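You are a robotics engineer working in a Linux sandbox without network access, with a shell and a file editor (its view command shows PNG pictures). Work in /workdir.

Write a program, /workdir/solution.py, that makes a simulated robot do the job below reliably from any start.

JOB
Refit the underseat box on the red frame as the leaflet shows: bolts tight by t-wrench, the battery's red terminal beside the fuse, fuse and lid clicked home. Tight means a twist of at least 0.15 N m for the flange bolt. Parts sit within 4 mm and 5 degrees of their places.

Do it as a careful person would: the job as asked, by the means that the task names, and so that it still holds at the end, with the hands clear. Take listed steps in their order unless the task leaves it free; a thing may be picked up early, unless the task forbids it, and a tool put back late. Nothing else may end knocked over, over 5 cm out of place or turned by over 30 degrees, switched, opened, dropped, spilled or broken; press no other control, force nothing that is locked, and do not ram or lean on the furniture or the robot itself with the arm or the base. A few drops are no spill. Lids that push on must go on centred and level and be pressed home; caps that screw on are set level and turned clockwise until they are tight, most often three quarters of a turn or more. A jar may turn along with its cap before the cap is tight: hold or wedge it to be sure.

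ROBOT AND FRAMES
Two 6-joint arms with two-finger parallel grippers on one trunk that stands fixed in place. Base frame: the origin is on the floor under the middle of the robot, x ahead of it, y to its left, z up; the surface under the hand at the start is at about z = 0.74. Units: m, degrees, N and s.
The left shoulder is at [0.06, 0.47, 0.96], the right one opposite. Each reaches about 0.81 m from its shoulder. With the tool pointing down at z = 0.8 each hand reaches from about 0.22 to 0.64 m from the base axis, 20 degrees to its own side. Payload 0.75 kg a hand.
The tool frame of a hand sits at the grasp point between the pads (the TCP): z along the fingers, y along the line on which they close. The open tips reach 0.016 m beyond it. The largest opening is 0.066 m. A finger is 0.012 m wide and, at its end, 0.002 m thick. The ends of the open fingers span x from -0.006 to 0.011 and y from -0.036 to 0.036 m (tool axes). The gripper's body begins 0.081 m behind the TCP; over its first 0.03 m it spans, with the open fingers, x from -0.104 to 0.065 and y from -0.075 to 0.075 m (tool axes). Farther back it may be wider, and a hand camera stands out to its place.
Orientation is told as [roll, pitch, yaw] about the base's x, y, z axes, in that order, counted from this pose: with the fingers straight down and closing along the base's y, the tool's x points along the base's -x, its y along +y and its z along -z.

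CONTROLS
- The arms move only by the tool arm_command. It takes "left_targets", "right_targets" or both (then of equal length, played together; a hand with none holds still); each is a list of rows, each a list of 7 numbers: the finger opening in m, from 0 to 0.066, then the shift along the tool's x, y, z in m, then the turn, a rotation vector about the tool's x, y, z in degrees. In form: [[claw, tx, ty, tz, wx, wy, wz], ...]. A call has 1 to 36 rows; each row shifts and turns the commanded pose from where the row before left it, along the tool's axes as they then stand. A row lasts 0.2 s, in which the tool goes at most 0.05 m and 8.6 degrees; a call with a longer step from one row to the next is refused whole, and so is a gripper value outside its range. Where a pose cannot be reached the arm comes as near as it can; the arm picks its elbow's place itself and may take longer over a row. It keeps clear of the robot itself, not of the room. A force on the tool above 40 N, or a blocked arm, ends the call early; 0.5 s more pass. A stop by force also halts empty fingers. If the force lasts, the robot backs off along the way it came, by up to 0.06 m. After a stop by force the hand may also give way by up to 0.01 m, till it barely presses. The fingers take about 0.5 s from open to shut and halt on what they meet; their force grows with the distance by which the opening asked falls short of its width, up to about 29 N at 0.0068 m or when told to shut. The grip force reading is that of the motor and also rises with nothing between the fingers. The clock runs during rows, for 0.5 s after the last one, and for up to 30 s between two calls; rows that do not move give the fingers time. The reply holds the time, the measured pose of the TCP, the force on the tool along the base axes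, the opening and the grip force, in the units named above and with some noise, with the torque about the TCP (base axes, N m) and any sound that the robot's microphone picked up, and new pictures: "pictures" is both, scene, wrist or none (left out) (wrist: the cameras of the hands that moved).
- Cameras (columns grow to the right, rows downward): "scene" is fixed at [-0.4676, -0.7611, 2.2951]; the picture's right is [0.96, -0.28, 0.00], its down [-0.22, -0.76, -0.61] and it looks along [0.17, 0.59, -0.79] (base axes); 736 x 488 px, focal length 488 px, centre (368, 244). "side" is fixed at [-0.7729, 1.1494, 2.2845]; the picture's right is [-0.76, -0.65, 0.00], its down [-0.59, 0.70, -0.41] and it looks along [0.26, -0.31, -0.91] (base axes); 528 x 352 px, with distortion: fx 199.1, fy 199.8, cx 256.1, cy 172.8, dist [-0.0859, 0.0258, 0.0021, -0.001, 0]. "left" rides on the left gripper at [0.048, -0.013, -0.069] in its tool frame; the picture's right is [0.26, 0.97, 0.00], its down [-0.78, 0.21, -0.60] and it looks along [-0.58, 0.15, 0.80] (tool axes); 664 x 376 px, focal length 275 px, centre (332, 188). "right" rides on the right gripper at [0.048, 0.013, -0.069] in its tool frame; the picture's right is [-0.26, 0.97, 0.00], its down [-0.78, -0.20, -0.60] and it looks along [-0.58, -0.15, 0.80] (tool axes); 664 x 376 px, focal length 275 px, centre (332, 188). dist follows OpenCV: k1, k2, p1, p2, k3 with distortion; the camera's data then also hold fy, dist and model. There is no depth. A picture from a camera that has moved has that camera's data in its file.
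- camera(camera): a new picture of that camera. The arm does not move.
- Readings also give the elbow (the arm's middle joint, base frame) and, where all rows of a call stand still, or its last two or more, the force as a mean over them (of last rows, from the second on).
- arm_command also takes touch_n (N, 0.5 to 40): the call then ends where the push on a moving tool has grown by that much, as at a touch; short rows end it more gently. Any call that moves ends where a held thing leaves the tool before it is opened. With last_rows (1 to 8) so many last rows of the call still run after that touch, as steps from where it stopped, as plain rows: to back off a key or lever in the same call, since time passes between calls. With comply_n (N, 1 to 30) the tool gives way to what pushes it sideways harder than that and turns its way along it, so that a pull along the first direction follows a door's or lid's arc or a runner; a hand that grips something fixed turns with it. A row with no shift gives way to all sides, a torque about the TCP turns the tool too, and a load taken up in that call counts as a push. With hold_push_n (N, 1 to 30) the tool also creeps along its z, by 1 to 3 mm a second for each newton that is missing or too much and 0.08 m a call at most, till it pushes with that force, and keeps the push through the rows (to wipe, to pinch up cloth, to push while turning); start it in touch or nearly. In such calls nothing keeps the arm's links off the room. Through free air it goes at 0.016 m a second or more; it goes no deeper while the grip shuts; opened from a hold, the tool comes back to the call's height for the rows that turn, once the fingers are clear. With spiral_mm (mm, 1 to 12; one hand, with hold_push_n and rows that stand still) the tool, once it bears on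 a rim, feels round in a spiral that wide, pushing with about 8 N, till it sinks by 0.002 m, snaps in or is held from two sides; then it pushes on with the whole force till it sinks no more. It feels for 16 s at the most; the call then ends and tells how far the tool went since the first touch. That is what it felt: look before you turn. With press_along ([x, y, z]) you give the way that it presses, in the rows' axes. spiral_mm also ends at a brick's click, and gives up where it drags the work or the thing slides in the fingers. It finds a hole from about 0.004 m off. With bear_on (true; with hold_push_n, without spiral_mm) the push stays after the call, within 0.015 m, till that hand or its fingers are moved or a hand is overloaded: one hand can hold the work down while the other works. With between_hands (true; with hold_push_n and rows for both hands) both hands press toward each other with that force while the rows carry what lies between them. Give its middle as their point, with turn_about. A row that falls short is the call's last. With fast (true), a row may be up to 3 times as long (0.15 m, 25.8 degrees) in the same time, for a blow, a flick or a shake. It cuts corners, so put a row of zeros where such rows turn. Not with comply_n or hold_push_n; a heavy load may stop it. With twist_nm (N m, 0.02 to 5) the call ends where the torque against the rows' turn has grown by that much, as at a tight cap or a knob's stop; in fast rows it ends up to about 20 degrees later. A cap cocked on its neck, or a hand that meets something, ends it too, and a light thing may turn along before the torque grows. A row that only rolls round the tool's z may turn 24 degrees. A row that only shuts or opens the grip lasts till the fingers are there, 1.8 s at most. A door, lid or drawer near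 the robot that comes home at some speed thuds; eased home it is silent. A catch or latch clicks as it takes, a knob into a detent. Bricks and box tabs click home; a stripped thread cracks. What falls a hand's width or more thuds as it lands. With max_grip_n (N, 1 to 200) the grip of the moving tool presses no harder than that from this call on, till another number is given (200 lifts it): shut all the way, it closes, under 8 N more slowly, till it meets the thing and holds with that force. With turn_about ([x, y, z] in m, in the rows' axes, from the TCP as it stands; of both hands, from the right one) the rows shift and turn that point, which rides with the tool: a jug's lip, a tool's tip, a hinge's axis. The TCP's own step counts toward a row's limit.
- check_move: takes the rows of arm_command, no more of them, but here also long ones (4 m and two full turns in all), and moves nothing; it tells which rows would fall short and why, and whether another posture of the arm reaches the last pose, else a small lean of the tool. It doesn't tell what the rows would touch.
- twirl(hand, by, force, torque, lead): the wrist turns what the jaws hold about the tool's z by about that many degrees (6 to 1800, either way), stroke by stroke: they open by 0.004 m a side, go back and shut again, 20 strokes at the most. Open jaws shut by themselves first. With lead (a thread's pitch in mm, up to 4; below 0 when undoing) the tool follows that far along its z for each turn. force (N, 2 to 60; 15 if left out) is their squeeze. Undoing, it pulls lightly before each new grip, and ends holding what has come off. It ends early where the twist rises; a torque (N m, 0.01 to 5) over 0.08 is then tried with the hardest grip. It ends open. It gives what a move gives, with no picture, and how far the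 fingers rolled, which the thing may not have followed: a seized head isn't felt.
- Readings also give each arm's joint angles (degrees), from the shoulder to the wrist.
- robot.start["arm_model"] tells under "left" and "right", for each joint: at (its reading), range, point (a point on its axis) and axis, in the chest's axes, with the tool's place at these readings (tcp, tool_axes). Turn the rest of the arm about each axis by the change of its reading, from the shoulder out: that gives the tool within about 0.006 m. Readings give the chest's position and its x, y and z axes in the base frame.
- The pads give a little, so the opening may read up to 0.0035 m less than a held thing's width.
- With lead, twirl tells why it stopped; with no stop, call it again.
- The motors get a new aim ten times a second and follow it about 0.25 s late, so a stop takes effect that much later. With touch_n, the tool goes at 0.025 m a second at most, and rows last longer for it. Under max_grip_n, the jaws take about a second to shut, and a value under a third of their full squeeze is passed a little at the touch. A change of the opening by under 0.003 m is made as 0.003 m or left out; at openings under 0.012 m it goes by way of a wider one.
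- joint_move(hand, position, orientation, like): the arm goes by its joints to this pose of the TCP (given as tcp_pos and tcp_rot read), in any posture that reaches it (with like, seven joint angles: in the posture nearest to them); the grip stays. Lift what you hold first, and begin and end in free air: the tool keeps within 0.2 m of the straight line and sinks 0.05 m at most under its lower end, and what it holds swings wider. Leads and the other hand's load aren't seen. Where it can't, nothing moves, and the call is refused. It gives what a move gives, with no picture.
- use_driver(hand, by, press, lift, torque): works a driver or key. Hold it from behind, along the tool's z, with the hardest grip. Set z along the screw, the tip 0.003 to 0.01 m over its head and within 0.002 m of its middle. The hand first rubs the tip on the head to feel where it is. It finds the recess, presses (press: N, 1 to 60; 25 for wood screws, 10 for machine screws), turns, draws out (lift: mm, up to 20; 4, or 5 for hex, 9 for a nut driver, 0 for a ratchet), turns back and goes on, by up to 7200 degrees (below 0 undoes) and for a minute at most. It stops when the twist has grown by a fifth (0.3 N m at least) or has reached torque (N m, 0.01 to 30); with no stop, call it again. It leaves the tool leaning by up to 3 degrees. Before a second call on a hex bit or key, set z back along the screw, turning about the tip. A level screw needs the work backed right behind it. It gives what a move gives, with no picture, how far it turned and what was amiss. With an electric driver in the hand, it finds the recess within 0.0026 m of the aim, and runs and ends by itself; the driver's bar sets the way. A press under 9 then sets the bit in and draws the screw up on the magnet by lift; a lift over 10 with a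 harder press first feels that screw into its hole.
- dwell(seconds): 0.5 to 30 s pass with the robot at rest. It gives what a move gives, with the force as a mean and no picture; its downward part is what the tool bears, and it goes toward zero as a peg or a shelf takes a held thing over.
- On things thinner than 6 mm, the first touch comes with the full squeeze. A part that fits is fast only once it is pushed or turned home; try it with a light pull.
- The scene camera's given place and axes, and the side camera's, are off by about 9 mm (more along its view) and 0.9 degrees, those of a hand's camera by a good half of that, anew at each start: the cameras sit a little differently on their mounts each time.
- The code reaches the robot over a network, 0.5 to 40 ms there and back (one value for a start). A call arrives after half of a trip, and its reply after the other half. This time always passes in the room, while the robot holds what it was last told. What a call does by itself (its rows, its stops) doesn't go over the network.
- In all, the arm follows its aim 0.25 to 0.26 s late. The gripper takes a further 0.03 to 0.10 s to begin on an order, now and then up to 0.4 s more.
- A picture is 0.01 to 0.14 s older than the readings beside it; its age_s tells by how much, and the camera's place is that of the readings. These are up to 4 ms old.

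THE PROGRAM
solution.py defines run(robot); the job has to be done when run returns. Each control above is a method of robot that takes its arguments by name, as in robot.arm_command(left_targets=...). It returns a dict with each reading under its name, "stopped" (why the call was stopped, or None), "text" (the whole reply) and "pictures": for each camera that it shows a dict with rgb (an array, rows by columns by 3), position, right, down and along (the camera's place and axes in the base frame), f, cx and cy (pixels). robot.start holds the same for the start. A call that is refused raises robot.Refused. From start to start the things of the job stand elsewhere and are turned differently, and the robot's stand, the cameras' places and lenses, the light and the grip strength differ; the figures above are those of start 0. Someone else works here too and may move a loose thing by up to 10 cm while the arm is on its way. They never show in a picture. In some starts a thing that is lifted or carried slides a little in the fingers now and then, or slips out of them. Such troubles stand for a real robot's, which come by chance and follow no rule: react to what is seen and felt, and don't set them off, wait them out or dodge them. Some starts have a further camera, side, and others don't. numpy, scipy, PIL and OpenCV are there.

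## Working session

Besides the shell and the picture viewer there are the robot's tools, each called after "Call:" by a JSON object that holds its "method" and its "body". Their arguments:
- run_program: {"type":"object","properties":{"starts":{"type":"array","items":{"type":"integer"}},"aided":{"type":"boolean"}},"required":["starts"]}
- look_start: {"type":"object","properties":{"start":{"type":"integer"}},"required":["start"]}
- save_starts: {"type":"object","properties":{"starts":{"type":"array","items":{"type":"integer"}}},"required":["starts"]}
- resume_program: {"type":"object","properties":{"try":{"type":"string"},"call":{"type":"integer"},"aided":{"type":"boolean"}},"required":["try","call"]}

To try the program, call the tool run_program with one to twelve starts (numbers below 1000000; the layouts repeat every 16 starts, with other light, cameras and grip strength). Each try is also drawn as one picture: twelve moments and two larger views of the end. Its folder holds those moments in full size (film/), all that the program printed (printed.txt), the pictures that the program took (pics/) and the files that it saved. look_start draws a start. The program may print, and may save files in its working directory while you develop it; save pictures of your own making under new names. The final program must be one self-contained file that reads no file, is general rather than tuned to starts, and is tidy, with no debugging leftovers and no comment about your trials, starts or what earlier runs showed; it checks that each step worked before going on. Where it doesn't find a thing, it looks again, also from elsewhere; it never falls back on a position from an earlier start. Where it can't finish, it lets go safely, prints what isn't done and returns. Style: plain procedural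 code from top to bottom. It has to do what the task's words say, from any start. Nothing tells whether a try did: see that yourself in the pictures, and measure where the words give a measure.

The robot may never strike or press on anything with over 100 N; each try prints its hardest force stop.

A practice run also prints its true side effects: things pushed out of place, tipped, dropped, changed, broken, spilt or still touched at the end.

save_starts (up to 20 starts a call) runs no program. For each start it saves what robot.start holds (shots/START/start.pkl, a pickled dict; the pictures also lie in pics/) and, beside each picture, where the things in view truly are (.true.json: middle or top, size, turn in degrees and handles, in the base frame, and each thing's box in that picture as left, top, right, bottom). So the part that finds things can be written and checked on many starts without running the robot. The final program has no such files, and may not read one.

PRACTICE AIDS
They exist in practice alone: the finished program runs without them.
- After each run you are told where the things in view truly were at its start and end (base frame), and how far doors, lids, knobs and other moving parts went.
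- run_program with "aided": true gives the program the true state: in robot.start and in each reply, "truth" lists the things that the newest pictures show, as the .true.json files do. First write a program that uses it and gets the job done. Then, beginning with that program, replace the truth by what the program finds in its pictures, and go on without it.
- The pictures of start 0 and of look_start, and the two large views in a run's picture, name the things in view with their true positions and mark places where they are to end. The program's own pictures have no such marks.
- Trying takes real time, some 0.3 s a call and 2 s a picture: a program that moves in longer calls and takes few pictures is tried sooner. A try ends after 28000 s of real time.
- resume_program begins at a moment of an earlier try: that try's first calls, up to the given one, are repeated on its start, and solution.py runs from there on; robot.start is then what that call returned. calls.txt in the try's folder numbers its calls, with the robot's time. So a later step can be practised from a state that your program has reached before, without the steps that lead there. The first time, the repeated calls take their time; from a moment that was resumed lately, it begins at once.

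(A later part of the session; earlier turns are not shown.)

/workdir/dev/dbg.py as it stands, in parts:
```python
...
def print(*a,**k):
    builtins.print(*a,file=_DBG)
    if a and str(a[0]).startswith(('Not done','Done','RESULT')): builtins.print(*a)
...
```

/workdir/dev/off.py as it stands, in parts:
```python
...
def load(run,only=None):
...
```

```bash
cd /workdir; cat src/p7c.py src/p8.py; cat dev/dbg.py dev/mk.sh dev/sub.py; cat tmp/t36.py
```

```text
BOLTS = ['bolt %d' % n for n in (1, 2, 3, 4)]
BENCH = np.array([0.52, 0]), np.array([0.28, 0.66])    # the middle and the half size of what the hands can reach
SURE = 0.27                                            # a fit with this score is the thing


def put(name, P):
    """Note where a thing is."""
    PLACE[name] = P
    WORLD[name] = kind(name)['blocks'](P)


def middle(name, P=None):
    return at(PLACE[name] if P is None else P, np.array(kind(name)['centre']) * MM)


def floors(place):
    """The heights above the table of what a small thing may lie on around a place."""
    heights = np.arange(30) * MM
    columns = [np.r_[xy, NOW['table'] + 0.5 * MM] + heights[:, None] * Z for xy in ring(6, 4) * MM + place[:2]]
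    return {(heights + MM)[distances(c, BOLTS + ['fuse']) < 0].max(initial=0) for c in columns}


def redness(views, points):
    colours = [cv2.remap(view['rgb'], np.float32(project(view['camera'], points))[None], None, cv2.INTER_LINEAR)
               for view in views]
    return np.mean(np.log(np.array(colours) + 25.0) @ [1, -0.5, -0.5])


def fit_large(name, views, P):
    """The pose of a thing that stands at about P, or there the other way round, and its score."""
    views, spread = showing(views, middle(name, P))[:6], [2.5, 2.5, 1, 0.3, 0.3, 1.5]
    P, score = max((refine(views, kind(name)['model'], P @ pose(rz(turn)), spread) for turn in (0, 180)),
                   key=lambda fit: fit[1])
    if name == 'battery' and views:
        pad = lattice((-16, 6), (34, 54), (86.7, 86.7), 4)
        if redness(views, at(P, pad)) > redness(views, at(P, pad * [1, -1, 1])):
            P, score = refine(views, BATTERY, P @ pose(rz(180)), spread)
    return P, score


def fit_small(name, views, place):
    """The pose and score of a bolt or fuse that lies, in whatever way, close to a place."""
    K, views = kind(name), showing(views, place)[:3]
    grid = np.pad(lattice((-11, 11), (-11, 11), (0, 0), 1.4) / MM, ((0, 0), (0, 3)))
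    found = []
    for R, floor in product(K['lies'], floors(place)):
        for yaw in range(0, 360 if abs(R[2, 2]) < 0.9 else 180, 18):
            T = resting(K['model'], rz(yaw) @ R, np.r_[place[:2], NOW['table'] + floor])
            scores = edge_scores(views, K['model'], T, grid, 1.3)[0]
            found.append((scores.max(), shift(grid[scores.argmax(), :3] * MM) @ T))
    found.sort(key=lambda fit: -fit[0])
    return max((refine(views, K['model'], T, [1, 1, 0.7, 3, 3, 6], (1.3, 1, 1, 0, 0, 0)) for _, T in found[:8]),
               key=lambda fit: fit[1])


def find_large(name, views, centre, reach):
    """Find a thing in the views within `reach` of a place; tells if it is there."""
    floor = STAND_FLOOR * MM * (name == 'wrench')
    fits = [fit_large(name, views, P) for P in candidates(views, kind(name)['model'], np.eye(3), centre, reach, 3, floor)]
    P, score = max(fits, key=lambda fit: fit[1], default=(None, 0))
    print('   found', name, P is not None and desc(P), round(score, 2))
    if score > SURE:
        put(name, P)
    return score > SURE


def find_small(names, views, centre, reach):
    """Look closer at each place where the views hint at the fuse or a bolt, until these are all found."""
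    names, close, tried = list(names), NOW.setdefault('close', []), []
    if names == ['fuse']:
        places = [middle('fuse', P) for P in candidates(views, FUSE, ry(87), centre, reach, 15, 0.003)]
    else:
        places = specks(views, centre, reach)[:60]
    for place in places:
        if names and distances(place[None] + 0.02 * Z, ('table', 'rack'))[0] > 0.006 and all(
                np.linalg.norm(place - other) > 0.007 for other in tried):
            tried.append(place)
            if len(showing(close, place, 0.26)) < 2:
                close += look(place, 0.19, 2, tilts=(0, 35))
            P, score = fit_small(names[0], close, place)
            print('   speck', names[0], (place * 1000).round(), desc(P), round(score, 2), NOW['is'](names[0], P))
            if score > SURE and distances(middle(names[0], P)[None], ('table',))[0] > 0.002:
                put(names.pop(0), P)
    return not names


def map_room(marks):
    """From the marks of the survey: the free part of the bench, the leaning leaflet and the room's side."""
    R = rz(wrap(bearing(PLACE['frame'][:3, 0]), 90))
    bench = marks[np.abs(marks[:, 2] - NOW['table']) < 0.002] @ R
    low, high = np.percentile(bench, (0.3, 99.7), axis=0) / MM
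    NOW['spots'] = lattice((low[0] + 25, high[0] - 25), (low[1] + 25, high[1] - 25), [NOW['table'] / MM] * 2, 15) @ R.T
    side = min(-620, low[1] - 70, at(PLACE['box'], outline('box'))[:, 1].min() / MM - 70)
    WORLD['room'] = [TRUNK, block(np.eye(4), (-600, 600), (-1200, side), (0, 2000))]
    heights = marks[:, 2] - NOW['table']
    raised = marks[(heights > 0.025) & (heights < 0.13) & (distances(marks, ('table',)) > 0.02)] - Z * NOW['table']
    best = (0,)
    for yaw in np.arange(-40, 40, 0.5):
        T = pose(rz(yaw) @ ry(-LEAFLET_SLOPE), Z * NOW['table'])
        local = raised @ T[:3, :3]
        for depth in local[::len(local) // 100 + 1, 2]:
            flat = local[np.abs(local[:, 2] - depth) < 0.003]
            best = max(best, (len(flat), T, flat), key=lambda b: b[0])
    if best[0] > 7:
        (_, right, front), (_, left, _) = np.percentile(best[2], (2, 98), axis=0) / MM
        foot = -front / np.tan(np.radians(LEAFLET_SLOPE))
        WORLD['room'].append(block(best[1], (foot, foot + 335), (min(right, left - 450), max(left, right + 450)),
                                   (front - 200, front + 6)))
        print('   leaflet', best[0], desc(best[1] @ shift(np.array([foot + 165, (left + right) / 2, front]) * MM)), left - right)
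    print('   bench', low, high, side)


def explore():
    """Calibrate the arms and find everything."""
    WORLD['room'] = UNSEEN
    park('right')
    views = survey('left') + survey('right')
    marks = calibrate(views)
    for name in ('frame', 'box', 'battery', 'lid', 'rack', 'wrench'):
        find_large(name, views, *BENCH)
    WORLD['stand'] = stand_blocks(pose(PLACE['rack'][:3, :3], np.r_[PLACE['wrench'][:2, 3], NOW['table']]))
    map_room(marks)
    find_small(['fuse'], views, *BENCH)
    find_small(BOLTS, views, *BENCH)


# ------------------------------------------------------ taking and putting

def lowest(h, T, gap, name, most=0.003):
    """The tool's pose T, raised just enough for the fingers to stay off what is around."""
    poses = [up(z) @ T for z in np.arange(0, most + 1e-6, 0.0005)]
    return max(poses, key=lambda U: min(distances(at(U, hand_points(gap)), (name,)).min(), 0.0005))


def pinch(h, T, gap):
    """Lower the tool to T with the fingers open by `gap`, shut them and give their opening."""
    line(h, up(0.008) @ T, gap, step=0.008)
    learn(h)
    settle(h, up(0.008) @ T, tolerance=0.0007, tries=4)
    line(h, T, step=0.003)
    settle(h, T, tolerance=0.001, tries=2)
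    return grip(h, 0)


def carry(h, name, I):
    """Note that a hand holds a thing, whose pose in the tool frame is I."""
    K = kind(name)
    hold(h, at(I, outline(name)), K['mass'], at(I, np.array(K['centre']) * MM), I[:3, 3])
    ARM[h].update(thing=name, inside=I)
    WORLD.pop(name, None)


def check_hold(h, how):
    """Make sure that a hand still holds its thing, and see how it sits between the fingers."""
    name = ARM[h]['thing']
    if abs(opening(h) - how['width']) > 0.0015 + 0.2 * how['width'] or opening(h) < 0.001:
        raise Failed('the %s is not in the hand' % name)
    if how['seats']:
        view = snap(h)
        view['camera'] = ARM[h]['mount']
        model = kind(name).get('held', kind(name)['model'])
        I, score = refine([view], model, ARM[h]['inside'], kind(name)['doubt'])
        print('   hold', name, desc(inv(ARM[h]['inside']) @ I), score)
        if score > 0.15:
            carry(h, name, I)


def take(h, name, how, T):
    """Pick a thing up from where it is known to be, with the tool at T."""
    K, P = kind(name), PLACE[name]
    q = solve(h, up(K['rise']) @ T, solve(h, T, parked(h)), 1.5)
    travel(h, q, next((gap for gap in (0.066, 0.045) if clearance(h, q, gap) > 0.006), how['gap']))
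    seen, score = refine([snap(h)], K['model'], P, [1.2, 1.2, 0.3, 0.3, 0.3, K['doubt'][5]], pull=0.005)
    print('   pre', name, desc(seen @ inv(P) @ shift(P[:3, 3]) @ shift(-P[:3, 3])), (seen - P)[:3, 3] * 1000, score)
    if score < 0.12:
        raise Failed('the %s is not where it was' % name)
    T = seen @ inv(P) @ T
    put(name, seen)
    pinch(h, lowest(h, T, how['gap'], name), how['gap'])
    carry(h, name, shift((inv(here(h)) @ T)[:3, 3] * [1, 0, 1]) @ inv(how['tool']))
    line(h, up(K['rise']) @ T, step=0.008)
    check_hold(h, how)


def let_go(h, gap, rise):
    """Open the fingers and raise the hand."""
    hold(h)
    ARM[h]['thing'] = None
    follow(h, [joints(h)], gap)
    line(h, up(rise) @ goal(h), step=0.008)


def put_down(h, how, P):
    name, rise = ARM[h]['thing'], kind(ARM[h]['thing'])['rise']
    T = lowest(h, P @ inv(ARM[h]['inside']), how['gap'], name)
    PLACE[name] = P
    travel(h, solve(h, up(rise) @ T, solve(h, T, parked(h)), 1.5))
    line(h, T, step=0.005)
    let_go(h, how['gap'], rise)
    put(name, P)


def fetch(name, endings):
    """Get a thing into a hand, in a grip in which it can be fitted; gives the hand, the grip and the ending."""
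    for leg in range(5):
        locate(name)
        h, how, T, places, left = plan(name, PLACE[name], endings)
        park(OTHER[h])
        take(h, name, how, T)
        costs = efforts(h, name, dict(how, tool=inv(ARM[h]['inside'])), endings, places) + left
        if np.isinf(costs.min()):
            costs = efforts(h, name, how, endings, places) + left
        if costs.argmin() < len(endings):
            return h, how, endings[costs.argmin()]
        put_down(h, how, places[costs.argmin() - len(endings)])
    raise Failed('the %s could not be brought into a good grip' % name)


def enter(h, P, mouth, entry, play, lever):
    """Lower the held thing toward P until it is `entry` inside an opening whose mouth is `mouth` above P.
    Where it lands on the rim, try again beside that place."""
    I = ARM[h]['inside']
    ahead = unit((P @ inv(I))[:3, 0] * [1, 1, 0])
    beside = np.cross(Z, ahead)
    for a, b in [(0, 0), (1, 0), (-1, 0), (0, 1), (0, -1), (1, 1), (-1, -1), (1, -1), (-1, 1), (2, 0), (-2, 0)]:
        T = shift((a * ahead + b * beside) * play) @ P @ inv(I)
        line(h, up(mouth + 0.004) @ T, step=0.008)
        learn(h)
        settle(h, up(mouth + 0.003) @ T, I[:3, 3], 0.3 * play + 0.0001, lever, 6)
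        line(h, up(mouth - entry) @ T, step=0.003)
        print('   enter', a, b, desc(inv(P) @ here(h) @ I))
        if (here(h) @ I)[2, 3] < P[2, 3] + mouth - entry / 2:
            return shift((here(h) - T)[:3, 3] * [1, 1, 0]) @ T
    raise Failed('the %s does not go in' % ARM[h]['thing'])
import pickle,time,traceback
np.set_printoptions(suppress=True,linewidth=200,precision=3)
import builtins
_DBG=open('debug.txt','w',buffering=1)
def print(*a,**k):
    builtins.print(*a,file=_DBG)
    if a and str(a[0]).startswith(('Not done','Done','RESULT')): builtins.print(*a)
LOG=[];EXTRA=[];PICS=[];SEEN=set()
_call,_snap=call,snap
def call(control,**kw):
    r=_call(control,**kw)
    if 'truth' in r: NOW['truth']=r['truth']
    for l in r['text'].split('\n'):
        k=l.split(':')[0]
        if not any(s in k for s in('_tcp','_force','_torque','_gap','_joint','_elbow','chest','allow a turn','mean force','age_s','camera','picture','taken','stops so far')) and k!='t' and l.strip(): print('   [%d %s] %s'%(len(LOG)+1,control,l[:300]))
    LOG.append((control,kw,{k:v for k,v in r.items() if k not in('pictures',)}))
    return r
def snap(h):
    v=_snap(h);v['call']=len(LOG);v['truth']=NOW.get('truth');v['t']=NOW['read']['t'];v['other']=joints(OTHER[h]);PICS.append({k:x for k,x in v.items() if k not in('rgb','free')});return v
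def dump():
    pickle.dump(dict(log=LOG,pics=PICS,arm=ARM,world=WORLD,place=PLACE,extra=EXTRA,now={k:v for k,v in NOW.items() if k not in('robot','is','close')}),open('log.pkl','wb'))
def desc(T): return '%s tilt %.1f az %.1f yaw %.1f'%((T[:3,3]*1000).round(1),slant(T[:3,2]),bearing(T[:3,2]),bearing(T[:3,0]))
def show(tag,h):
    r=NOW['read'];print('[%d]'%len(LOG),tag,'t',r['t'],'pad',(at(here(h),PAD)*1000).round(1),'miss',((at(here(h),PAD)-at(goal(h),PAD))*1000).round(1),'dq',(joints(h)-ARM[h]['q']).round(1),'F',r[h+'_wrist_force'],'M',r[h+'_ft_torque'],'gap',r[h+'_finger_gap'],r[h+'_finger_force'])
def tell(*names):
    for t in NOW.get('truth') or []:
        if any(n in t['name'] for n in names): print('   truth',t['name'],t['centre'],t['yaw'],t['tilt'],{k:v for k,v in t.items() if k not in('name','centre','yaw','tilt','size','box','foot_top_z')})
_settle=settle
def settle(h,T,point=PAD,*a,**k):
    n=len(LOG);r=_settle(h,T,point,*a,**k)
    print('   settle',r,len(LOG)-n,((at(here(h),point)-at(T,point))*1000).round(1),rvec((here(h)@inv(T))[:3,:3]).round(1));return r
NAMES={'box':'underseat box','battery':'slim battery','lid':'battery lid','fuse':'fuse block','bolt':'flange bolt','wrench':'short t-wrench'}
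def truly(name,P):
    "nearest true thing of that kind in the recent pictures"
    n=name.split()[0];m=KIND[n]['model']['points'];c=at(P,(m.min(0)+m.max(0))/2);best=None
    for v in PICS[-12:]:
        for t in v['truth'] or []:
            if t['name']==NAMES[n]:
                d=np.linalg.norm(c-t['centre'])
                if best is None or d<=best[0]+0.002: best=(d,t)
    if best is None or best[0]>0.03: return '| none'
    d,t=best;return '| TRUE off %s yaw %.0f tilt %.0f'%(((c-t['centre'])*1000).round(1),t['yaw'],t['tilt'])
NOW['is']=truly
#!/bin/bash
# usage: mk.sh [dev modules...]  -> solution.py = src/p*.py + dev modules
cd /workdir; f=""; for a in "$@"; do f="$f dev/$a.py"; done; cat src/p*.py $f > solution.py; python -c "import ast;ast.parse(open('solution.py').read())"
def sub(f,a,b):
    f='/workdir/'+f;s=open(f).read();assert s.count(a)==1,(f,a,s.count(a));open(f,'w').write(s.replace(a,b))
exec(open('/workdir/dev/off.py').read())
D=[d for f in sorted(glob.glob('/workdir/tmp/ds_*.pkl')) for d in pickle.load(open(f,'rb'))]
D=[d for d in D if all(len(seen_edges(v,BOLT,d['P'])[0])>10 for v in d['views'])]
def silhouette(view,model,P,grow):
    px=project(view['camera'],at(P,model['points']));lo=np.floor(px.min(0)-12).astype(int);size=np.ceil(px.max(0)+12).astype(int)-lo
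    m=np.zeros(size[::-1],np.uint8)
    for f in model['solids']:
        k=(model['points']@f[:,:3].T-f[:,3]).max(1)<1e-4
        cv2.fillConvexPoly(m,cv2.convexHull(((px[k]-lo)*8).round().astype(np.int32)),1,shift=3)
    im=cv2.getRectSubPix(log_image(view)[...,0],tuple(map(int,size)),tuple(map(float,lo+(size-1)/2)))
    im=cv2.warpAffine(log_image(view),np.float32([[1,0,-lo[0]],[0,1,-lo[1]]]),tuple(map(int,size)),borderMode=cv2.BORDER_REPLICATE)
    return m,im
def feats(d):
    out=[]
    for v in d['views']:
        m,im=silhouette(v,BOLT,d['P'],0)
        dist=cv2.distanceTransform(1-m,cv2.DIST_L2,3);inner=cv2.erode(m,np.ones((3,3)))>0;ringm=(dist>2.5)&(dist<8)
        A=np.array([[1,1,1],[2,0,-2],[-1,2,-1]]).T*[1/3,0.7,0.7]
        C=cdist(im[inner]@A,im[ringm]@A);q=np.percentile(C,3,axis=1)
        nov=np.mean(q/(q+0.08));nov2=np.mean(np.percentile(C,10,axis=1)>0.08);nov3=np.percentile(q,35)
        # silhouette edges by sector
        pts,n,w=seen_edges(v,BOLT,d['P']);px=project(v['camera'],pts).astype(np.float32)
        J=cv2.remap(gradients(v,0),px[None],None,cv2.INTER_LINEAR)[0]
        ac=J[:,0]*n[:,0]**2+2*J[:,1]*n[:,0]*n[:,1]+J[:,2]*n[:,1]**2;a,b=np.sqrt(np.maximum(ac,0)),np.sqrt(np.maximum(J[:,0]+J[:,2]-ac,0))
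        e=a/(a+0.02)-b/(b+0.02)
        c=px.mean(0);sec=((bearing((px-c).T)+180)//45).astype(int)%8
        ss=np.sort([np.average(e[sec==k],weights=w[sec==k]) for k in range(8) if (sec==k).any()])
        out.append([nov,nov2,nov3,np.average(e,weights=w),ss[:4].mean(),ss[:2].mean()])
    out=np.array(out);return np.r_[d['s'],out.mean(0),out.min(0)[:1]]
for tag in('far','near'):
    E=[d for d in D if d['tag']==tag and (d['d']<0.003 or d['d']>0.012)];y=np.array([d['d']<0.003 for d in E]);F=np.array([feats(d) for d in E])
    print(tag,y.sum(),(~y).sum(),'in between',[round(d['d']*1000) for d in D if d['tag']==tag and 0.003<=d['d']<=0.012])
    for j,n in enumerate('s nov nov2 nov3 e sec4 sec2 novmin'.split()):
        print('  ',n,'true',np.sort(F[y,j])[:6].round(2),np.median(F[y,j]).round(2),'false',np.sort(F[~y,j])[::-1][:6].round(2),np.median(F[~y,j]).round(2))
    pickle.dump((y,F),open('/workdir/tmp/F_%s.pkl'%tag,'wb'))
    if tag=='far':
        o=[i for i in np.argsort(F[:,1]) if y[i]][:7]+[i for i in np.argsort(-F[:,1]) if not y[i]][:7]
        sheet([overlay(E[i]['views'][k],BOLT,E[i]['P'],170,8) for k in(0,1) for i in o[:7]]+[overlay(E[i]['views'][k],BOLT,E[i]['P'],170,8) for k in(0,1) for i in o[7:]],7)
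WW={}
def pen(d):
    if d['run'] not in WW: WW[d['run']]=pickle.load(open(rundir('039_start'+d['run'])+'/log.pkl','rb'))['world']
    WORLD.clear();WORLD.update(WW[d['run']]);pts=at(d['P'],BOLT['points'])
    R=pickle.load(open(rundir('039_start'+d['run'])+'/log.pkl','rb'))['place']['rack'] if (d['run'],0) not in WW else WW[d['run'],0];WW[d['run'],0]=R
    sc=at(R,np.array([(x,y,9) for x,y in product((-22.5,22.5),(-96,96))])*MM)
    return distances(pts).min()*1000,np.linalg.norm((at(d['P'],[0,0,0.003])-sc)[:,:2],axis=1).min()*1000
print()
for tag in('far','near'):
    E=[d for d in D if d['tag']==tag and (d['d']<0.003 or d['d']>0.012)];y,F=pickle.load(open('/workdir/tmp/F_%s.pkl'%tag,'rb'));Q=np.array([pen(d) for d in E])
    print(tag,'true pen',np.sort(Q[y,0])[:5].round(1),'screw',np.sort(Q[y,1])[:5].round(1))
    for ok,on in((np.ones(len(y),bool),'all'),(Q[:,1]>5,'noscrew')):
      for n,f in(('s*nov',F[:,0]*F[:,1]),('s+nov/2',F[:,0]+F[:,1]/2),('s+nov',F[:,0]+F[:,1]),('e+nov/2',F[:,4]+F[:,1]/2),('sec4+nov/2',F[:,5]+F[:,1]/2),('sec4*nov',F[:,5]*F[:,1]),('nov',F[:,1])):
        print('  ',on,n,'true',np.sort(f[y&ok])[:6].round(2),np.median(f[y]).round(2),'false',np.sort(f[~y&ok])[::-1][:6].round(2))
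```

```bash
cd /workdir; cat dev/off.py; cat dev/e25.py; cat tmp/t37.py; cat dev/c1.py dev/w0.py dev/w1.py
```

```text
"offline access to the program's functions"
import pickle,sys,glob,time,json
for _f in sorted(glob.glob('/workdir/src/p*.py')): exec(compile(open(_f).read(),_f,'exec'))
exec(open('/workdir/dev/c0.py').read().split('def cal0')[0])
np.set_printoptions(precision=4,suppress=True,linewidth=200)
class Dummy:
    def __init__(s,n): s.start=pickle.load(open(f'/workdir/shots/{n}/start.pkl','rb'))
    def joint_move(s,**k): return s.start
def cal0():
    for h in HANDS: ARM[h]['base'],ARM[h]['offsets'],ARM[h]['mount']=[np.array(a) for a in CAL0[h]]
begin(Dummy(0));cal0()
def rundir(run): return glob.glob('/workdir/runs/%03d_*'%int(run))[0] if str(run).isdigit() else '/workdir/runs/'+run
def oldviews(run,calls=None):
    L=pickle.load(open(rundir(run)+'/log.pkl','rb'));V=[]
    for i,(n,kw,e,cmd) in enumerate(L):
        if 't' in e: NOW['read']=e
        for h,p in e.get('pictures',{}).items():
            if h in HANDS and (calls is None or i in calls): V.append(place_view(dict(hand=h,rgb=p['rgb'],q=joints(h),gap=opening(h),call=i)))
    return V
def gam(im,g=0.7): return (255*(im/255)**g).astype(np.uint8)
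def overlay(v,model,T,size=300,margin=12,g=0.8,solids=(),col=(0,255,0)):
    P,n,w=seen_edges(v,model,T,solids);al=project(v['camera'],at(T,model['points']))
    c=np.clip((al.min(0)+al.max(0))/2,0,[663,375]);r=min(np.ptp(al,axis=0).max()/2+margin,330);s=size/(2*r)
    M=np.array([[s,0,size/2-s*c[0]],[0,s,size/2-s*c[1]]])
    im=cv2.warpAffine(gam(v['rgb'],g),M,(size,size),flags=cv2.INTER_CUBIC)
    for p in project(v['camera'],P)*s+M[:,2]: cv2.circle(im,tuple(np.clip(p*4,-9999,9999).round().astype(int).tolist()),4,col,-1,shift=2)
    return im
def sheet(ims,cols=4,sc=1,labels=None,out='/workdir/tmp/a.png'):
    ims=[cv2.resize(np.ascontiguousarray(i),None,fx=sc,fy=sc,interpolation=cv2.INTER_AREA if sc<1 else cv2.INTER_CUBIC) for i in ims]
    h=max(i.shape[0] for i in ims);w=max(i.shape[1] for i in ims)
    M=np.zeros((h*((len(ims)+cols-1)//cols),w*cols,3),np.uint8)
    for j,i in enumerate(ims):
        if i.ndim==2: i=np.dstack([i]*3)
        i=i.copy()
        if labels is not None: cv2.putText(i,str(labels[j]),(3,14),0,0.5,(255,255,0),1)
        M[(j//cols)*h:(j//cols)*h+i.shape[0],(j%cols)*w:(j%cols)*w+i.shape[1]]=i
    cv2.imwrite(out,M[:,:,::-1])
def desc(T): return '%s tilt %.1f az %.1f yaw %.1f'%((T[:3,3]*1000).round(1),slant(T[:3,2]),bearing(T[:3,2]),bearing(T[:3,0]))
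def load(run,only=None):
    D=pickle.load(open(rundir(run)+'/log.pkl','rb'));ARM.update(D['arm']);[ARM[h].setdefault('bias',np.zeros(3)) for h in HANDS];WORLD.clear();WORLD.update(D['world']);NOW.update(D['now'])
    PLACE.clear();PLACE.update(D.get('place',{}));TENSORS.clear();NOW['extra']=D.get('extra')
    F=sorted((f for f in glob.glob(rundir(run)+'/pics/*t.png')),key=lambda f:int(f.split('/')[-1].split('_')[0]))[-len(D['pics']):]
    for i,v in enumerate(D['pics']):
        v['number']=(run,i)
        if 'rgb' not in v and (only is None or only(v)): v['rgb']=cv2.imread(F[i])[:,:,::-1].copy();assert v['hand'] in F[i]
        if 'rgb' in v: v['free']=free_pixels(v['hand'],v['gap'])
    return D['pics'],D['log']
def views0():
    "the 153 calibrated views of start 0 before anything was moved"
    V,R,*_=pickle.load(open('/workdir/tmp/kba_full.pkl','rb'));W=[]
    for v,T in zip(V,R[0]): W.append(dict(hand=v['h'],rgb=v['rgb'],camera=T,gap=v['gap'],free=free_pixels(v['h'],v['gap']),call=len(W)))
    return W
def seeing(V,p,far=0.3,border=40):
    out=[]
    for v in V:
        u=project(v['camera'],p);d=np.linalg.norm(v['camera'][:3,3]-p)
        if d<far and border<u[0]<664-border and border<u[1]<376-border and v['free'][int(u[1]),int(u[0])] and (p-v['camera'][:3,3])@v['camera'][:3,2]>0: out.append((d,len(out),v))
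    return [v for _,_,v in sorted(out)]
def fitdims(groups,build,p,spread,steps=(1,0.5,0.25),solids=()):
    "groups: list of [views,T]"
    p=dict(p)
    def sc(p):
        m=build(**p);return np.mean([edge_scores(V,m,T,np.zeros((1,6)),0,solids)[0][0] for V,T in groups])
    for st in steps:
        for g in groups: g[1]=refine(g[0],build(**p),g[1],spread,(1,0,0,0),solids)[0]
        best=sc(p)
        for k in p:
            for d in(st,-st):
                while True:
                    n=dict(p);n[k]+=d;s=sc(n)
                    if s<=best: break
                    p,best=n,s
        print(p,round(best,4),[desc(g[1]) for g in groups])
    return p
def ortho(v,O,ex,ey,w,h,res):
    W,H=int(w/res),int(h/res);T=v['camera']
    A=np.c_[np.array(ex)*res,np.array(ey)*res,np.array(O)-np.array(ex)*res*(W-1)/2-np.array(ey)*res*(H-1)/2-T[:3,3]]
    return cv2.warpPerspective(v['rgb'],LENS@T[:3,:3].T@A,(W,H),flags=cv2.INTER_CUBIC|cv2.WARP_INVERSE_MAP)
def grid(im,res,step=0.01,c=(0,0),sg=(1,1)):
    im=im.copy();H,W=im.shape[:2]
    us=[[(int(round((k*step-c[ax])*sg[ax]/res+(N-1)/2)),k) for k in range(-200,200)] for ax,N in((0,W),(1,H))]
    for ax,N in((0,W),(1,H)):
        us[ax]=[(u,k) for u,k in us[ax] if 0<=u<N]
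        for u,k in us[ax]:
            if k%2==0: cv2.putText(im,str(int(round(k*step*1000))),(u-10,12) if ax==0 else (2,u+4),0,0.35,(0,255,255),1)
    for u,_ in us[0]:
        for w,_ in us[1]: im[w,u]=(0,255,0)
    return im
BOLTS+=['bolt 5']
_specks=specks
def specks(*a): return _specks(*a)[:32]
def run(robot):
    begin(robot)
    try:
        t=time.time();explore();print(time.time()-t,NOW['read']['t'],len(PICS))
        for n,P in PLACE.items():
            if n.split()[0] in NAMES: print(n,desc(P),truly(n,P))
    finally: dump()
exec(open('/workdir/dev/off.py').read())
D=[d for f in sorted(glob.glob('/workdir/tmp/ds_*.pkl')) for d in pickle.load(open(f,'rb'))]
D=[d for d in D if all(len(seen_edges(v,BOLT,d['P'])[0])>10 for v in d['views'])]
def silhouette(view,model,P,grow):
    px=project(view['camera'],at(P,model['points']));lo=np.floor(px.min(0)-12).astype(int);size=np.ceil(px.max(0)+12).astype(int)-lo
    m=np.zeros(size[::-1],np.uint8)
    for f in model['solids']:
        k=(model['points']@f[:,:3].T-f[:,3]).max(1)<1e-4
        cv2.fillConvexPoly(m,cv2.convexHull(((px[k]-lo)*8).round().astype(np.int32)),1,shift=3)
    im=cv2.getRectSubPix(log_image(view)[...,0],tuple(map(int,size)),tuple(map(float,lo+(size-1)/2)))
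    im=cv2.warpAffine(log_image(view),np.float32([[1,0,-lo[0]],[0,1,-lo[1]]]),tuple(map(int,size)),borderMode=cv2.BORDER_REPLICATE)
    return m,im
def feats(d):
    out=[]
    for v in d['views']:
        m,im=silhouette(v,BOLT,d['P'],0)
        dist=cv2.distanceTransform(1-m,cv2.DIST_L2,3);inner=cv2.erode(m,np.ones((3,3)))>0;ringm=(dist>2.5)&(dist<8)
        A=np.array([[1,1,1],[2,0,-2],[-1,2,-1]]).T*[1/3,0.7,0.7]
        C=cdist(im[inner]@A,im[ringm]@A);q=np.percentile(C,3,axis=1)
        nov=np.mean(q/(q+0.08));nov2=np.mean(np.percentile(C,10,axis=1)>0.08);nov3=np.percentile(q,35)
        # silhouette edges by sector
        pts,n,w=seen_edges(v,BOLT,d['P']);px=project(v['camera'],pts).astype(np.float32)
        J=cv2.remap(gradients(v,0),px[None],None,cv2.INTER_LINEAR)[0]
        ac=J[:,0]*n[:,0]**2+2*J[:,1]*n[:,0]*n[:,1]+J[:,2]*n[:,1]**2;a,b=np.sqrt(np.maximum(ac,0)),np.sqrt(np.maximum(J[:,0]+J[:,2]-ac,0))
        e=a/(a+0.02)-b/(b+0.02)
        c=px.mean(0);sec=((bearing((px-c).T)+180)//45).astype(int)%8
        ss=np.sort([np.average(e[sec==k],weights=w[sec==k]) for k in range(8) if (sec==k).any()])
        out.append([nov,nov2,nov3,np.average(e,weights=w),ss[:4].mean(),ss[:2].mean()])
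    out=np.array(out);return np.r_[d['s'],out.mean(0),out.min(0)[:1]]

def warm(d):
    o=[]
    for v in d['views']:
        m,im=silhouette(v,BOLT,d['P'],0);inner=cv2.erode(m,np.ones((3,3)))>0;w=im[inner]@[1,0,-1];o.append(np.percentile(w,(50,75)))
    return np.mean(o,0)
for tag in('far','near'):
    E=[d for d in D if d['tag']==tag and (d['d']<0.003 or d['d']>0.012)];y,F=pickle.load(open('/workdir/tmp/F_%s.pkl'%tag,'rb'));Wm=np.array([warm(d) for d in E]);f=F[:,0]+F[:,1]/2
    runs=np.array([d['run'] for d in E])
    for r in sorted(set(runs)):
        k=runs==r;o=np.flatnonzero(k&~y);o=o[np.argsort(-f[o])][:4]
        print(tag,r.rjust(2),'true',*['%.2f/%.2f'%(f[i],Wm[i,1]) for i in np.flatnonzero(k&y)],'  false',*['%.2f/%.2f'%(f[i],Wm[i,1]) for i in o])
CAL0={'left': [[[0.9999943636691281, -2.0338773502605604e-06, 0.0033574731329892886, -0.003693138008813282], [-2.0186292014430084e-06, 0.9999992715647055, 0.0012070070353430776, -0.00081097867687141], [-0.003357473142191629, -0.001207007009745371, 0.9999936352338338, 0.0001311308975937564], [0.0, 0.0, 0.0, 1.0]], [0.009377562655685205, -0.22942476725354088, 0.023165195957371012, -1.1417151811031452, -0.6606617414953423, -0.7450148819300392], [[0.25588899602231063, -0.774700370591897, -0.5782388412407722, 0.04571000190414391], [0.966694181234524, 0.2020830063405818, 0.1570503693585764, -0.01796082074180329], [-0.004814735922853892, -0.5991675845313474, 0.8006091580570781, -0.06873155877107152], [0.0, 0.0, 0.0, 1.0]]], 'right': [[[0.9999993744848844, 2.2480466228275324e-06, 0.0011184921931581798, -0.0015264205069410938], [8.788118003148053e-07, 0.9999960923215105, -0.002795593127887514, 0.0020141169837981088], [-0.001118494107073986, 0.0027955923621458935, 0.9999954668068637, 0.0007216153676465886], [0.0, 0.0, 0.0, 1.0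]], [-1.093090390037809, -0.17736440953963323, 0.06587688583546414, 2.2762113440533307, 0.840269941433388, 0.20913971875781032], [[-0.257008678370147, -0.7696150600176691, -0.5844991006292736, 0.04062178490813924], [0.9664090175361876, -0.204430440571883, -0.1557620165262574, 0.008386367999507968], [0.00038738504181698273, -0.604897391597604, 0.7963033313827362, -0.0672490237945147], [0.0, 0.0, 0.0, 1.0]]]}
FRAME0=pose(rz(-90),[0.4938,0.0475,0.74])
def world0():
    for h in HANDS: ARM[h]['base'],ARM[h]['offsets'],ARM[h]['mount']=[np.array(a) for a in CAL0[h]]
    F=FRAME0;I=np.eye(4)
    WORLD['frame']=[block(F,(-200,-160),(-78,78),(0,124)),block(F,(160,200),(-112,112),(0,124)),block(F,(-205,205),(-135,135),(0,12))]+[block(F@shift([0,s*0.1,0])@pose(rz(s*a)),xs,sorted((-4*s,22*s)),(0,124)) for s in(1,-1) for a,xs in((5.6,(0,170)),(9.6,(-170,0)))]+[block(F,(-58,-53),(-90,90),(0,114))]
    WORLD['rack']=[block(I,(357,417),(286,496),(740,748)),block(I,(373,401),(303,445),(740,761.5))]
    WORLD['stand']=[block(I,(366,426),(503,571),(740,750)),block(I,(378,414),(519,555),(740,797))]
    WORLD['wrench']=[block(I,(391,401),(532,542),(790,913)),block(I,(306,486),(532,542),(903,913))]
    WORLD['battery']=[block(pose(rz(-114),[0.5455,0.349,0.74]),(-20,20),(-57,57),(0,94))]
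    WORLD['lid']=[block(pose(rz(169),[0.598,0.503,0.74]),(-53,53),(-87,87),(0,4)),block(pose(rz(169),[0.598,0.503,0.74]),(15,25),(-26,26),(0,19))]
    WORLD['fuse']=[block(shift([0.308,0.22,0.74]),(-20,20),(-20,20),(0,17))]
    WORLD['room']=[block(pose(rz(2)@ry(-54),[0.693,0.382,0.74]),(0,330),(-212,212),(-200,3)),block(I,(-600,510),(-1000,-620),(0,2000)),block(I,(-150,60),(-100,100),(0,1500))]
    NOW['spots']=np.array([(x,y,0.74) for x in np.arange(0.288,0.75,0.015) for y in np.arange(-0.55,0.59,0.02)])
def world1(B=pose(rz(-90),[0.4947,0.0475,0.754])):
    world0();WORLD['frame']=frame_blocks(FRAME0);WORLD['box']=box_blocks(B)
    WORLD['battery']=battery_blocks(pose(rz(-114.5),[0.5451,0.349,0.74]));WORLD['lid']=lid_blocks(pose(rz(169.4),[0.5983,0.5021,0.74]))
    WORLD['wrench']=[block(pose(rz(-107),[0.396,0.537,0.748]),(-90,90),(-5,5),(155,165)),WORLD['wrench'][0]]
```

```bash
cd /workdir; for e in e11 e12 e13 e14 e16 e17 e22 e23; do echo "#### $e"; cat dev/$e.py; done
```

```text
#### e11
def run(robot):
    begin(robot);world0()
    try:
        h='left';ARM[h]['gap']=0
        G=pose(ry(-119),[0.0072,0.0003,0.0152]);tip=at(G,[0,0,-0.0097])
        collar=np.array([0.4477,0.2291,0.864]);hole=np.array([0.4455,0.2295,0.8588])
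        def st(tag):
            show(tag,h);print('   tip',((at(here(h),tip)-hole)*1000).round(1));snap(h);snap('right')
            for t in NOW['truth']:
                if 'bolt' in t['name'] and t['centre'][2]>0.8 or 'box' in t['name']: print('       ',t['centre'],t['yaw'],t['tilt'],t['foot_top_z'])
        def swing(a0,a1,dz,**k):
            qs=trace(h,ARM[h]['q'],[tool_on(pointing(a,61),hole+Z*dz,tip) for a in np.linspace(a0,a1,int(abs(a1-a0)/6)+2)[1:]])
            print(least_room(h,qs,0.02,('other arm',),0.02));follow(h,qs,**k)
        st('start')
        swing(-50,-108,-0.004);st('turn')
        for i in range(7):
            follow(h,[joints(h)]);grip(h,0.022);st('open')
            swing(-108,-48,0.0);learn(h);settle(h,tip,hole,0.0007,tries=3);st('back')
            grip(h,0);st('shut')
            swing(-48,-108,-0.003);st('turn')
        follow(h,[joints(h)]);grip(h,0.022);line(h,up(0.03)@goal(h));st('end')
    finally: dump()
#### e12
WRENCH=shape(4,prism(ring(4.5,16),28,160,True),prism(ring(8.5,24),0,28,True))
def run(robot):
    begin(robot);world0()
    try:
        h='left'
        hole=np.array([0.4455,0.2295,0.868])
        V=look(h,hole,0.12,2,skip=('frame',))
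        fits=[refine(V,BOLT,pose(rz(a),hole),[1,1,1,0.3,0.3,10]) for a in(0,20,40)]
        for T,s in fits: print(desc(T),s)
        park('right')
        W=np.array([0.396,0.537,0.748]);pad=np.array([0.0027,0,0.004])
        del WORLD['wrench']
        best=[]
        for az in range(-90,100,15):
            T=tool_on(pointing(az,90),W+0.098*Z,pad);q=solve(h,T);q2=solve(h,T@up(-0.05))
            if q is not None and q2 is not None: print(az,q.round(),q2.round(),clearance(h,q,0.04))
        T=tool_on(pointing(60,90),W+0.098*Z,pad)
        world0();travel(h,solve(h,T@up(-0.06)),0.04);snap(h);del WORLD['wrench']
        line(h,T,step=0.01);learn(h);settle(h,pad,at(T,pad));snap(h)
        print(grip(h,0));show('shut',h);snap(h);tell('wrench')
        G=inv(here(h))@shift(W)
        hold(h,at(G,np.r_[lattice((0,0),(0,0),(0,160)),lattice((-90,90),(0,0),(160,160))]),0.19,at(G,[0,0,0.12]),at(G,[0,0,0]))
        line(h,up(0.07)@T,step=0.008);show('up',h);snap(h);tell('wrench')
        T=pose(pointing(-60,90),[0.40,0.12,1.13]);travel(h,solve(h,T));show('mid',h);snap(h);tell('wrench')
        print('G',G.tolist())
        c=at(here(h)@G,[0,0,0]);print(c)
        for tl in((130,140),(90,),(90,)):
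            for v in look('right',c,0.13,1,tilts=tl): print(desc(v['camera']));tell('wrench')
    finally: dump()
#### e13
def run(robot):
    begin(robot);world0()
    try:
        h='left';ARM[h]['gap']=0;del WORLD['wrench']
        G=np.array([[-0.0037, -0.01272, -0.99991, 0.1003], [-0.91386, 0.40602, -0.00179, 0.001], [0.40601, 0.91377, -0.01313, 0.0047], [0.0, 0.0, 0.0, 1.0]]);tip=G[:3,3]
        held=at(G,np.r_[lattice((0,0),(0,0),(0,160)),lattice((-90,90),(0,0),(160,160))])
        hold(h,held,0.19,at(G,[0,0,0.12]),tip)
        top=np.array([0.4453,0.2293,0.8766])
        def st(tag):
            show(tag,h);print('   tip',((at(here(h),tip)-top)*1000).round(1));snap(h);snap('right')
            for t in NOW['truth']:
                if 'bolt' in t['name'] and t['centre'][2]>0.8 or 'wrench' in t['name']: print('       ',t['name'],t['centre'],t['yaw'],t['tilt'],t['foot_top_z'])
        def swing(a0,a1,dz,**k):
            qs=trace(h,ARM[h]['q'],[tool_on(pointing(a,90),top+Z*dz,tip) for a in np.linspace(a0,a1,int(abs(a1-a0)/6)+2)[1:]])
            follow(h,qs,**k)
        park('right')
        T=tool_on(pointing(10,90),top,tip)
        travel(h,solve(h,up(0.03)@T));print(ARM[h]['q'])
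        look('right',top+0.01*Z,0.17,1,tilts=(60,70),skip=('frame',))
        line(h,up(0.003)@T,step=0.008);learn(h);settle(h,tip,top+0.003*Z,0.0004);st('hover')
        line(h,up(-0.004)@T,step=0.003);st('touch')
        for a in range(10,-80,-15):
            swing(a,a-15,-0.008);st('a %d'%(a-15))
    finally: dump()
#### e14
def run(robot):
    begin(robot);world0()
    try:
        h='left';ARM[h]['gap']=0;del WORLD['wrench']
        tip=np.array([0.1003,0.001,0.0047])
        hold(h)
        top=np.array([0.4453,0.2293,0.8766-0.0085])
        def st(tag,pic=True):
            r=NOW['read']
            if pic: snap(h)
            snap('right')
            b=[t for t in NOW['truth'] if 'bolt' in t['name'] and t['centre'][2]>0.8];w=[t for t in NOW['truth'] if 'wrench' in t['name']]
            print('[%d] %s t %.0f tip %s F %s M %s gap %s'%(len(LOG),tag,r['t'],((at(here(h),tip)-top)*1000).round(1),r[h+'_wrist_force'],r[h+'_ft_torque'],opening(h)),*[(t['centre'],t['yaw'],t['tilt']) for t in b+w])
        def swing(a0,a1,dz,**k):
            qs=trace(h,ARM[h]['q'],[tool_on(pointing(a,90),top+Z*dz,tip) for a in np.linspace(a0,a1,int(abs(a1-a0)/6)+2)[1:]])
            return follow(h,qs,**k)
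        a=-80
        for i in range(22):
            grip(h,0.02)
            if i<3: st('open')
            swing(a,25,0);learn(h)
            st('back',i<3)
            grip(h,0)
            if i<3: st('shut')
            ok=swing(25,-89,0,twist_nm=0.1);st('turn %d'%i)
            a=-89 if ok else bearing(here(h)[:3,2])
    finally: dump()
#### e16
def run(robot):
    begin(robot);world0()
    try:
        h='left';ARM[h]['gap']=0;del WORLD['wrench']
        tip=np.array([0.1003,0.001,0.0047])
        hold(h)
        top=np.array([0.4453,0.2293,0.8655])
        def st(tag,pic=False):
            r=NOW['read']
            if pic: snap(h)
            snap('right')
            b=[t for t in NOW['truth'] if 'bolt' in t['name'] and t['centre'][2]>0.8];w=[t for t in NOW['truth'] if 'wrench' in t['name']]
            print('[%d] %s t %.0f az %.1f tip %s F %s M %s gap %s'%(len(LOG),tag,r['t'],bearing(here(h)[:3,2]),((at(here(h),tip)-top)*1000).round(1),r[h+'_wrist_force'],r[h+'_ft_torque'],opening(h)),*[(t['centre'],t['yaw'],t['tilt']) for t in b+w])
        def path(a0,a1,dz): return trace(h,ARM[h]['q'],[tool_on(pointing(a,90),top+Z*dz,tip) for a in np.linspace(a0,a1,int(abs(a1-a0)/6)+2)[1:]])
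        def swing(a0,a1,dz,**k): return follow(h,path(a0,a1,dz),**k)
        def raw(a0,a1,dz,**k):
            qs=path(a0,a1,dz);ARM[h]['q']=qs[-1];return send(h,[aim(h,q) for q in qs],**k)
        grip(h,0.066);st('wide',True)
        look('right',top+0.1*Z,0.25,1,tilts=(60,70),skip=('frame',))
        swing(-89,-30,0.002);st('wide',True)
        swing(-30,26,0.002);learn(h);st('wide',True)
        tip=np.array([0.0027+0.16,0,0.022])
        T=tool_on(pointing(26,90),top,tip)
        line(h,up(-0.06)@T);line(h,T);learn(h);settle(h,tip-0.16*X,top+0.16*Z);st('high',True);grip(h,0);st('shut',True)
        for a in range(26,-30,-2):
            ok=raw(a,a-2,0);st('lever %d'%(a-2),a%10==0)
            if not ok or abs(NOW['read'][h+'_ft_torque'][2])>2: break
        follow(h,[joints(h)]);st('ease');grip(h,0.066);st('open',True)
    finally: dump()
#### e17
def run(robot):
    begin(robot);world0()
    try:
        h='left';del WORLD['wrench']
        top=np.array([0.4453,0.2293,0.8655]);tip=np.array([0.1003,0,0.0047])
        line(h,up(-0.06)@goal(h));line(h,tool_on(pointing(-30,90),top,tip));learn(h);settle(h,tip-0.1*X,top+0.1*Z);grip(h,0);show('shut',h)
        G=inv(here(h))@pose(rz(159),top);tip=G[:3,3];print(desc(G))
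        hold(h,at(G,np.r_[lattice((0,0),(0,0),(0,160)),lattice((-90,90),(0,0),(160,160))]),0.19,at(G,[0,0,0.12]),tip)
        line(h,up(0.04)@goal(h),step=0.005);show('up',h);snap(h);snap('right');tell('wrench')
        park('right')
        W=np.array([0.396,0.537,0.748])
        for az in range(-180,180,15):
            T=tool_on(pointing(az,90),W,tip);q=solve(h,T);q2=solve(h,up(0.06)@T)
            if q is not None and q2 is not None: print(az,q.round(),q2.round(),clearance(h,q,0.04,('load',)))
        T=tool_on(pointing(60,90),W,tip)
        travel(h,solve(h,up(0.075)@T));line(h,up(0.053)@T,step=0.008);learn(h);settle(h,tip,W+0.053*Z);snap(h);tell('wrench')
        line(h,up(0.035)@T,step=0.003);show('in',h);line(h,up(0.001)@T,step=0.006);show('down',h);snap(h);tell('wrench')
        hold(h);grip(h,0.04);line(h,T@up(-0.06));snap(h);tell('wrench');world0()
        WORLD['wrench']=[block(shift(W),(-90,90),(-90,90),(150,170)),WORLD['wrench'][0]]
        # battery
        B=pose(rz(-114),[0.5455,0.349,0.74])
        look(h,at(B,[0,0,0.087]),0.2,2,skip=('battery',))
        look(h,[0.494,0.159,0.79],0.22,3,tilts=(0,10,20),skip=('frame',))
    finally: dump()
#### e22
def locate(name):
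    P=PLACE[name];K=kind(name)
    if name=='fuse' and not NOW.get('first'):
        NOW['first']=1;V=look('left',[0.307,0.22,0.748],0.12,2)[:0];t=[t for t in NOW['truth'] if 'fuse' in t['name']][0];print(t)
        c=np.array(t['centre'])-[0,0.003,0];V+=look('left',c,0.12,2,skip=(name,))
        fits=[refine(V,FUSE,pose(R,c-R[:,2]*0.017),[2,2,0.5,1,1,4]) for R in(rz(t['yaw']+a)@ry(87) for a in(0,180))]
        print([(desc(T),s) for T,s in fits]);P=max(fits,key=lambda f:f[1])[0]
    else:
        V=look('left',at(P,np.array(K['centre'])*MM),0.13 if name=='fuse' else 0.2,2,skip=(name,));P,s=refine(V,K['model'],P,[2,2,0.5,1,1,4]);print(name,desc(P),s)
    put(name,P);tell(name)
def run(robot):
    begin(robot);BX=pose(rz(-90.2),[0.4956,0.0463,0.7538]);world1(BX)
    try:
        h='left';ARM[h]['gap']=0.044;put('battery',BX@shift([-0.1119,0,0.0044]));del WORLD['fuse'];PLACE['fuse']=None
        for i,(x,y,z) in enumerate([(0.4438,0.4712,0.747),(0.389,0.481,0.755),(0.364,0.321,0.755)]): put('bolt %d'%i,shift([x,y,z]))
        ends=[lifts(BX@pose(rz(a),SOCKET*MM-0.014*Z),0.06) for a in(0,180)]
        h,how,way=fetch('fuse',ends);P=up(-0.003)@way[0];I=ARM[h]['inside']
        def st(tag,n='fuse'):
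            show(tag,h);print('    thing',desc(inv(P)@here(h)@I));snap(h);snap('right');tell(n)
        travel(h,solve(h,way[-1]@inv(I),solve(h,P@inv(I),parked(h))));check_hold(h,how);I=ARM[h]['inside']
        look('right',P[:3,3]+0.03*Z,0.17,1,tilts=(30,45),skip=('box',))
        T=enter(h,P,0.014,0.006,0.0016,0.015);st('entered')
        for d in(0,4,8,12,16):
            line(h,up(-d*MM)@T,step=0.003);st('d %d'%d)
    finally: dump()
#### e23
def locate(name):
    P=PLACE[name];K=kind(name)
    V=look('left',at(P,np.array(K['centre'])*MM),0.2,2,skip=(name,));P,s=refine(V,K['model'],P,[2,2,0.5,1,1,4]);print(name,desc(P),s)
    put(name,P);tell(name)
def run(robot):
    begin(robot);BX=pose(rz(-90.2),[0.4956,0.0463,0.7538]);world1(BX)
    try:
        h='left';ARM[h]['gap']=0;put('battery',BX@shift([-0.1119,0,0.0044]));del WORLD['fuse']
        for i,(x,y,z) in enumerate([(0.4438,0.4712,0.747),(0.389,0.481,0.755),(0.364,0.321,0.755)]): put('bolt %d'%i,shift([x,y,z]))
        let_go(h,0.03,0.06);snap(h);tell('fuse')
        V=look(h,at(BX,[-0.107,0,0.1]),0.2,2,skip=('box','battery'));B,s=refine(V,BOX,BX,[1,1,1,0.3,0.3,0.3]);print('box',desc(B),s);tell('fuse','box')
        put('lid',pose(rz(169.4),[0.5983,0.5021,0.74]))
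        ends=[lifts(B@shift([-.107,0,.0995]),0.04)]
        h,how,way=fetch('lid',ends);P=up(-0.003)@way[0];I=ARM[h]['inside'];print(h,desc(I))
        def st(tag,n='lid'):
            show(tag,h);print('    thing',desc(inv(P)@here(h)@I));snap(h);snap('right');tell(n)
        travel(h,solve(h,way[-1]@inv(I),solve(h,P@inv(I),parked(h))));check_hold(h,how);I=ARM[h]['inside']
        look('right',P[:3,3]+0.01*Z,0.22,1,tilts=(30,45),skip=('box','battery'))
        T=P@inv(I);line(h,up(0.014)@T,step=0.008);learn(h);settle(h,up(0.013)@T,I[:3,3],0.0005,0.06);st('hover')
        for d in(-8,-4,0,4,8,12,16,20,24):
            line(h,up(-d*MM)@T,step=0.003);st('d %d'%d)
    finally: dump()
```

```bash
cd /workdir; cat runs/*/debug.txt runs/*/printed.txt 2>/dev/null | grep -E "^\s+\[[0-9]+ [a-z_]+\]" | sed -E 's/^\s+\[[0-9]+ //; s/[0-9.]+/N/g' | sort | uniq -c | sort -rn | head -40; ls runs | tail -30; ls runs/039_start1; cat runs/039_start1/printed.txt | tail -20
```

```text
     52 camera] taken
     17 dwell] left_mean force: [N, -N, -N]
     17 arm_command] left hand out of reach, approached as far as the arm can: row N (row N: the arm would meet the robot's body; short by N m and N degrees)
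     14 dwell] right_mean force: [N, N, N]
     14 dwell] left_mean force: [-N, N, N]
     10 arm_command] stops so far: N, the hardest at N N
      8 dwell] left_mean force: [N, -N, N]
      7 dwell] left_mean force: [-N, N, -N]
      6 dwell] right_mean force: [N, -N, N]
      6 dwell] right_mean force: [-N, -N, N]
      5 dwell] right_mean force: [N, N, -N]
      5 dwell] right_mean force: [N, -N, -N]
      5 dwell] right_mean force: [-N, -N, -N]
      4 dwell] right_mean force: [-N, N, N]
      3 dwell] right_mean force: [-N, N, -N]
      3 arm_command] stopped in row N (left hand): the force on the tool passed its limit at N N (the readings are from after the stop); the commanded pose is now the measured one
      2 dwell] left_mean force: [N, N, -N]
      2 arm_command] heard: snap
      1 arm_command] left hand out of reach, approached as far as the arm can: row N (row N: the arm can't take that pose from this posture; short by N m and N degrees)
036_start8
036_start9
037_start0
037_start13
037_start14
037_start15
037_start17
037_start18
037_start19
037_start20
038_start1
038_start10
038_start11
038_start13
038_start14
038_start18
038_start19
038_start4
038_start6
038_start7
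038_start8
038_start9
039_start1
039_start11
039_start13
039_start14
039_start18
039_start4
039_start7
039_start9
calls.txt
film
film.png
log.pkl
pics
printed.txt
solution.py
{'OPENBLAS_NUM_THREADS': '1', 'OMP_NUM_THREADS': '1'}
cpu 8.830361658
   found frame [ 545.1 -100.2  740.6] tilt 0.1 az 104.3 yaw -89.8 0.41
   found box [ 562.2 -474.9  740.1] tilt 0.1 az 81.0 yaw -4.5 0.49
   found battery [624.6 154.  740.1] tilt 0.1 az -149.6 yaw 74.4 0.42
   found lid [588.9 306.9 740.3] tilt 0.1 az 94.4 yaw -94.0 0.44
   found rack [434.5 244.3 740.2] tilt 0.1 az 13.8 yaw 0.1 0.47
   found wrench [444.6 389.9 747.6] tilt 0.1 az -82.7 yaw -179.8 0.34
   leaflet 407 [806.6 106.5 873.5] tilt 54.0 az 174.0 yaw -6.0 379.0401422662478
   bench [ 304.666 -661.343  738.044] [881.577 482.998 741.966] -731.3429498452928
cpu 65.806662758
cpu 71.898547053 340.48820328712463 284.9 72
```

```bash
cd /workdir; python - <<'E'
import pickle,glob
for f in sorted(glob.glob('runs/0[0-3]*/log.pkl')):
    if '036' in f or '037' in f or '038' in f or '039' in f: continue
    try: D=pickle.load(open(f,'rb'))
    except Exception as e: print(f,e); continue
    L=D['log'] if isinstance(D,dict) else D
    for i,e in enumerate(L):
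        r=e[2]
        if isinstance(r,dict) and (r.get('stopped') or 'heard' in r.get('text','')):
            print(f,i,r.get('stopped'),[l for l in r['text'].split('\n') if 'heard' in l],[k for k in r if 'left' not in k and 'right' not in k])
E
```

```text
runs/016_start0/log.pkl 22 stopped in row 3 (left hand): the force on the tool passed its limit at 40 N (the readings are from after the stop); the commanded pose is now the measured one [] ['stopped', 'text', 't', 'chest position', 'chest axes', 'stops so far', 'truth', 'pictures']
runs/016_start0/log.pkl 26 stopped in row 9 (left hand): the force on the tool passed its limit at 48 N (the readings are from after the stop); the commanded pose is now the measured one [] ['stopped', 'text', 't', 'chest position', 'chest axes', 'stops so far', 'truth', 'pictures']
runs/016_start0/log.pkl 28 stopped in row 5 (left hand): the force on the tool passed its limit at 40 N (the readings are from after the stop); the commanded pose is now the measured one [] ['stopped', 'text', 't', 'chest position', 'chest axes', 'stops so far', 'truth', 'pictures']
runs/034_start0/log.pkl 79 None ['heard: snap'] ['stopped', 'text', 't', 'chest position', 'chest axes', 'heard', 'truth']
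runs/035_start0/log.pkl 48 None ['heard: snap'] ['stopped', 'text', 't', 'chest position', 'chest axes', 'heard', 'truth']
```

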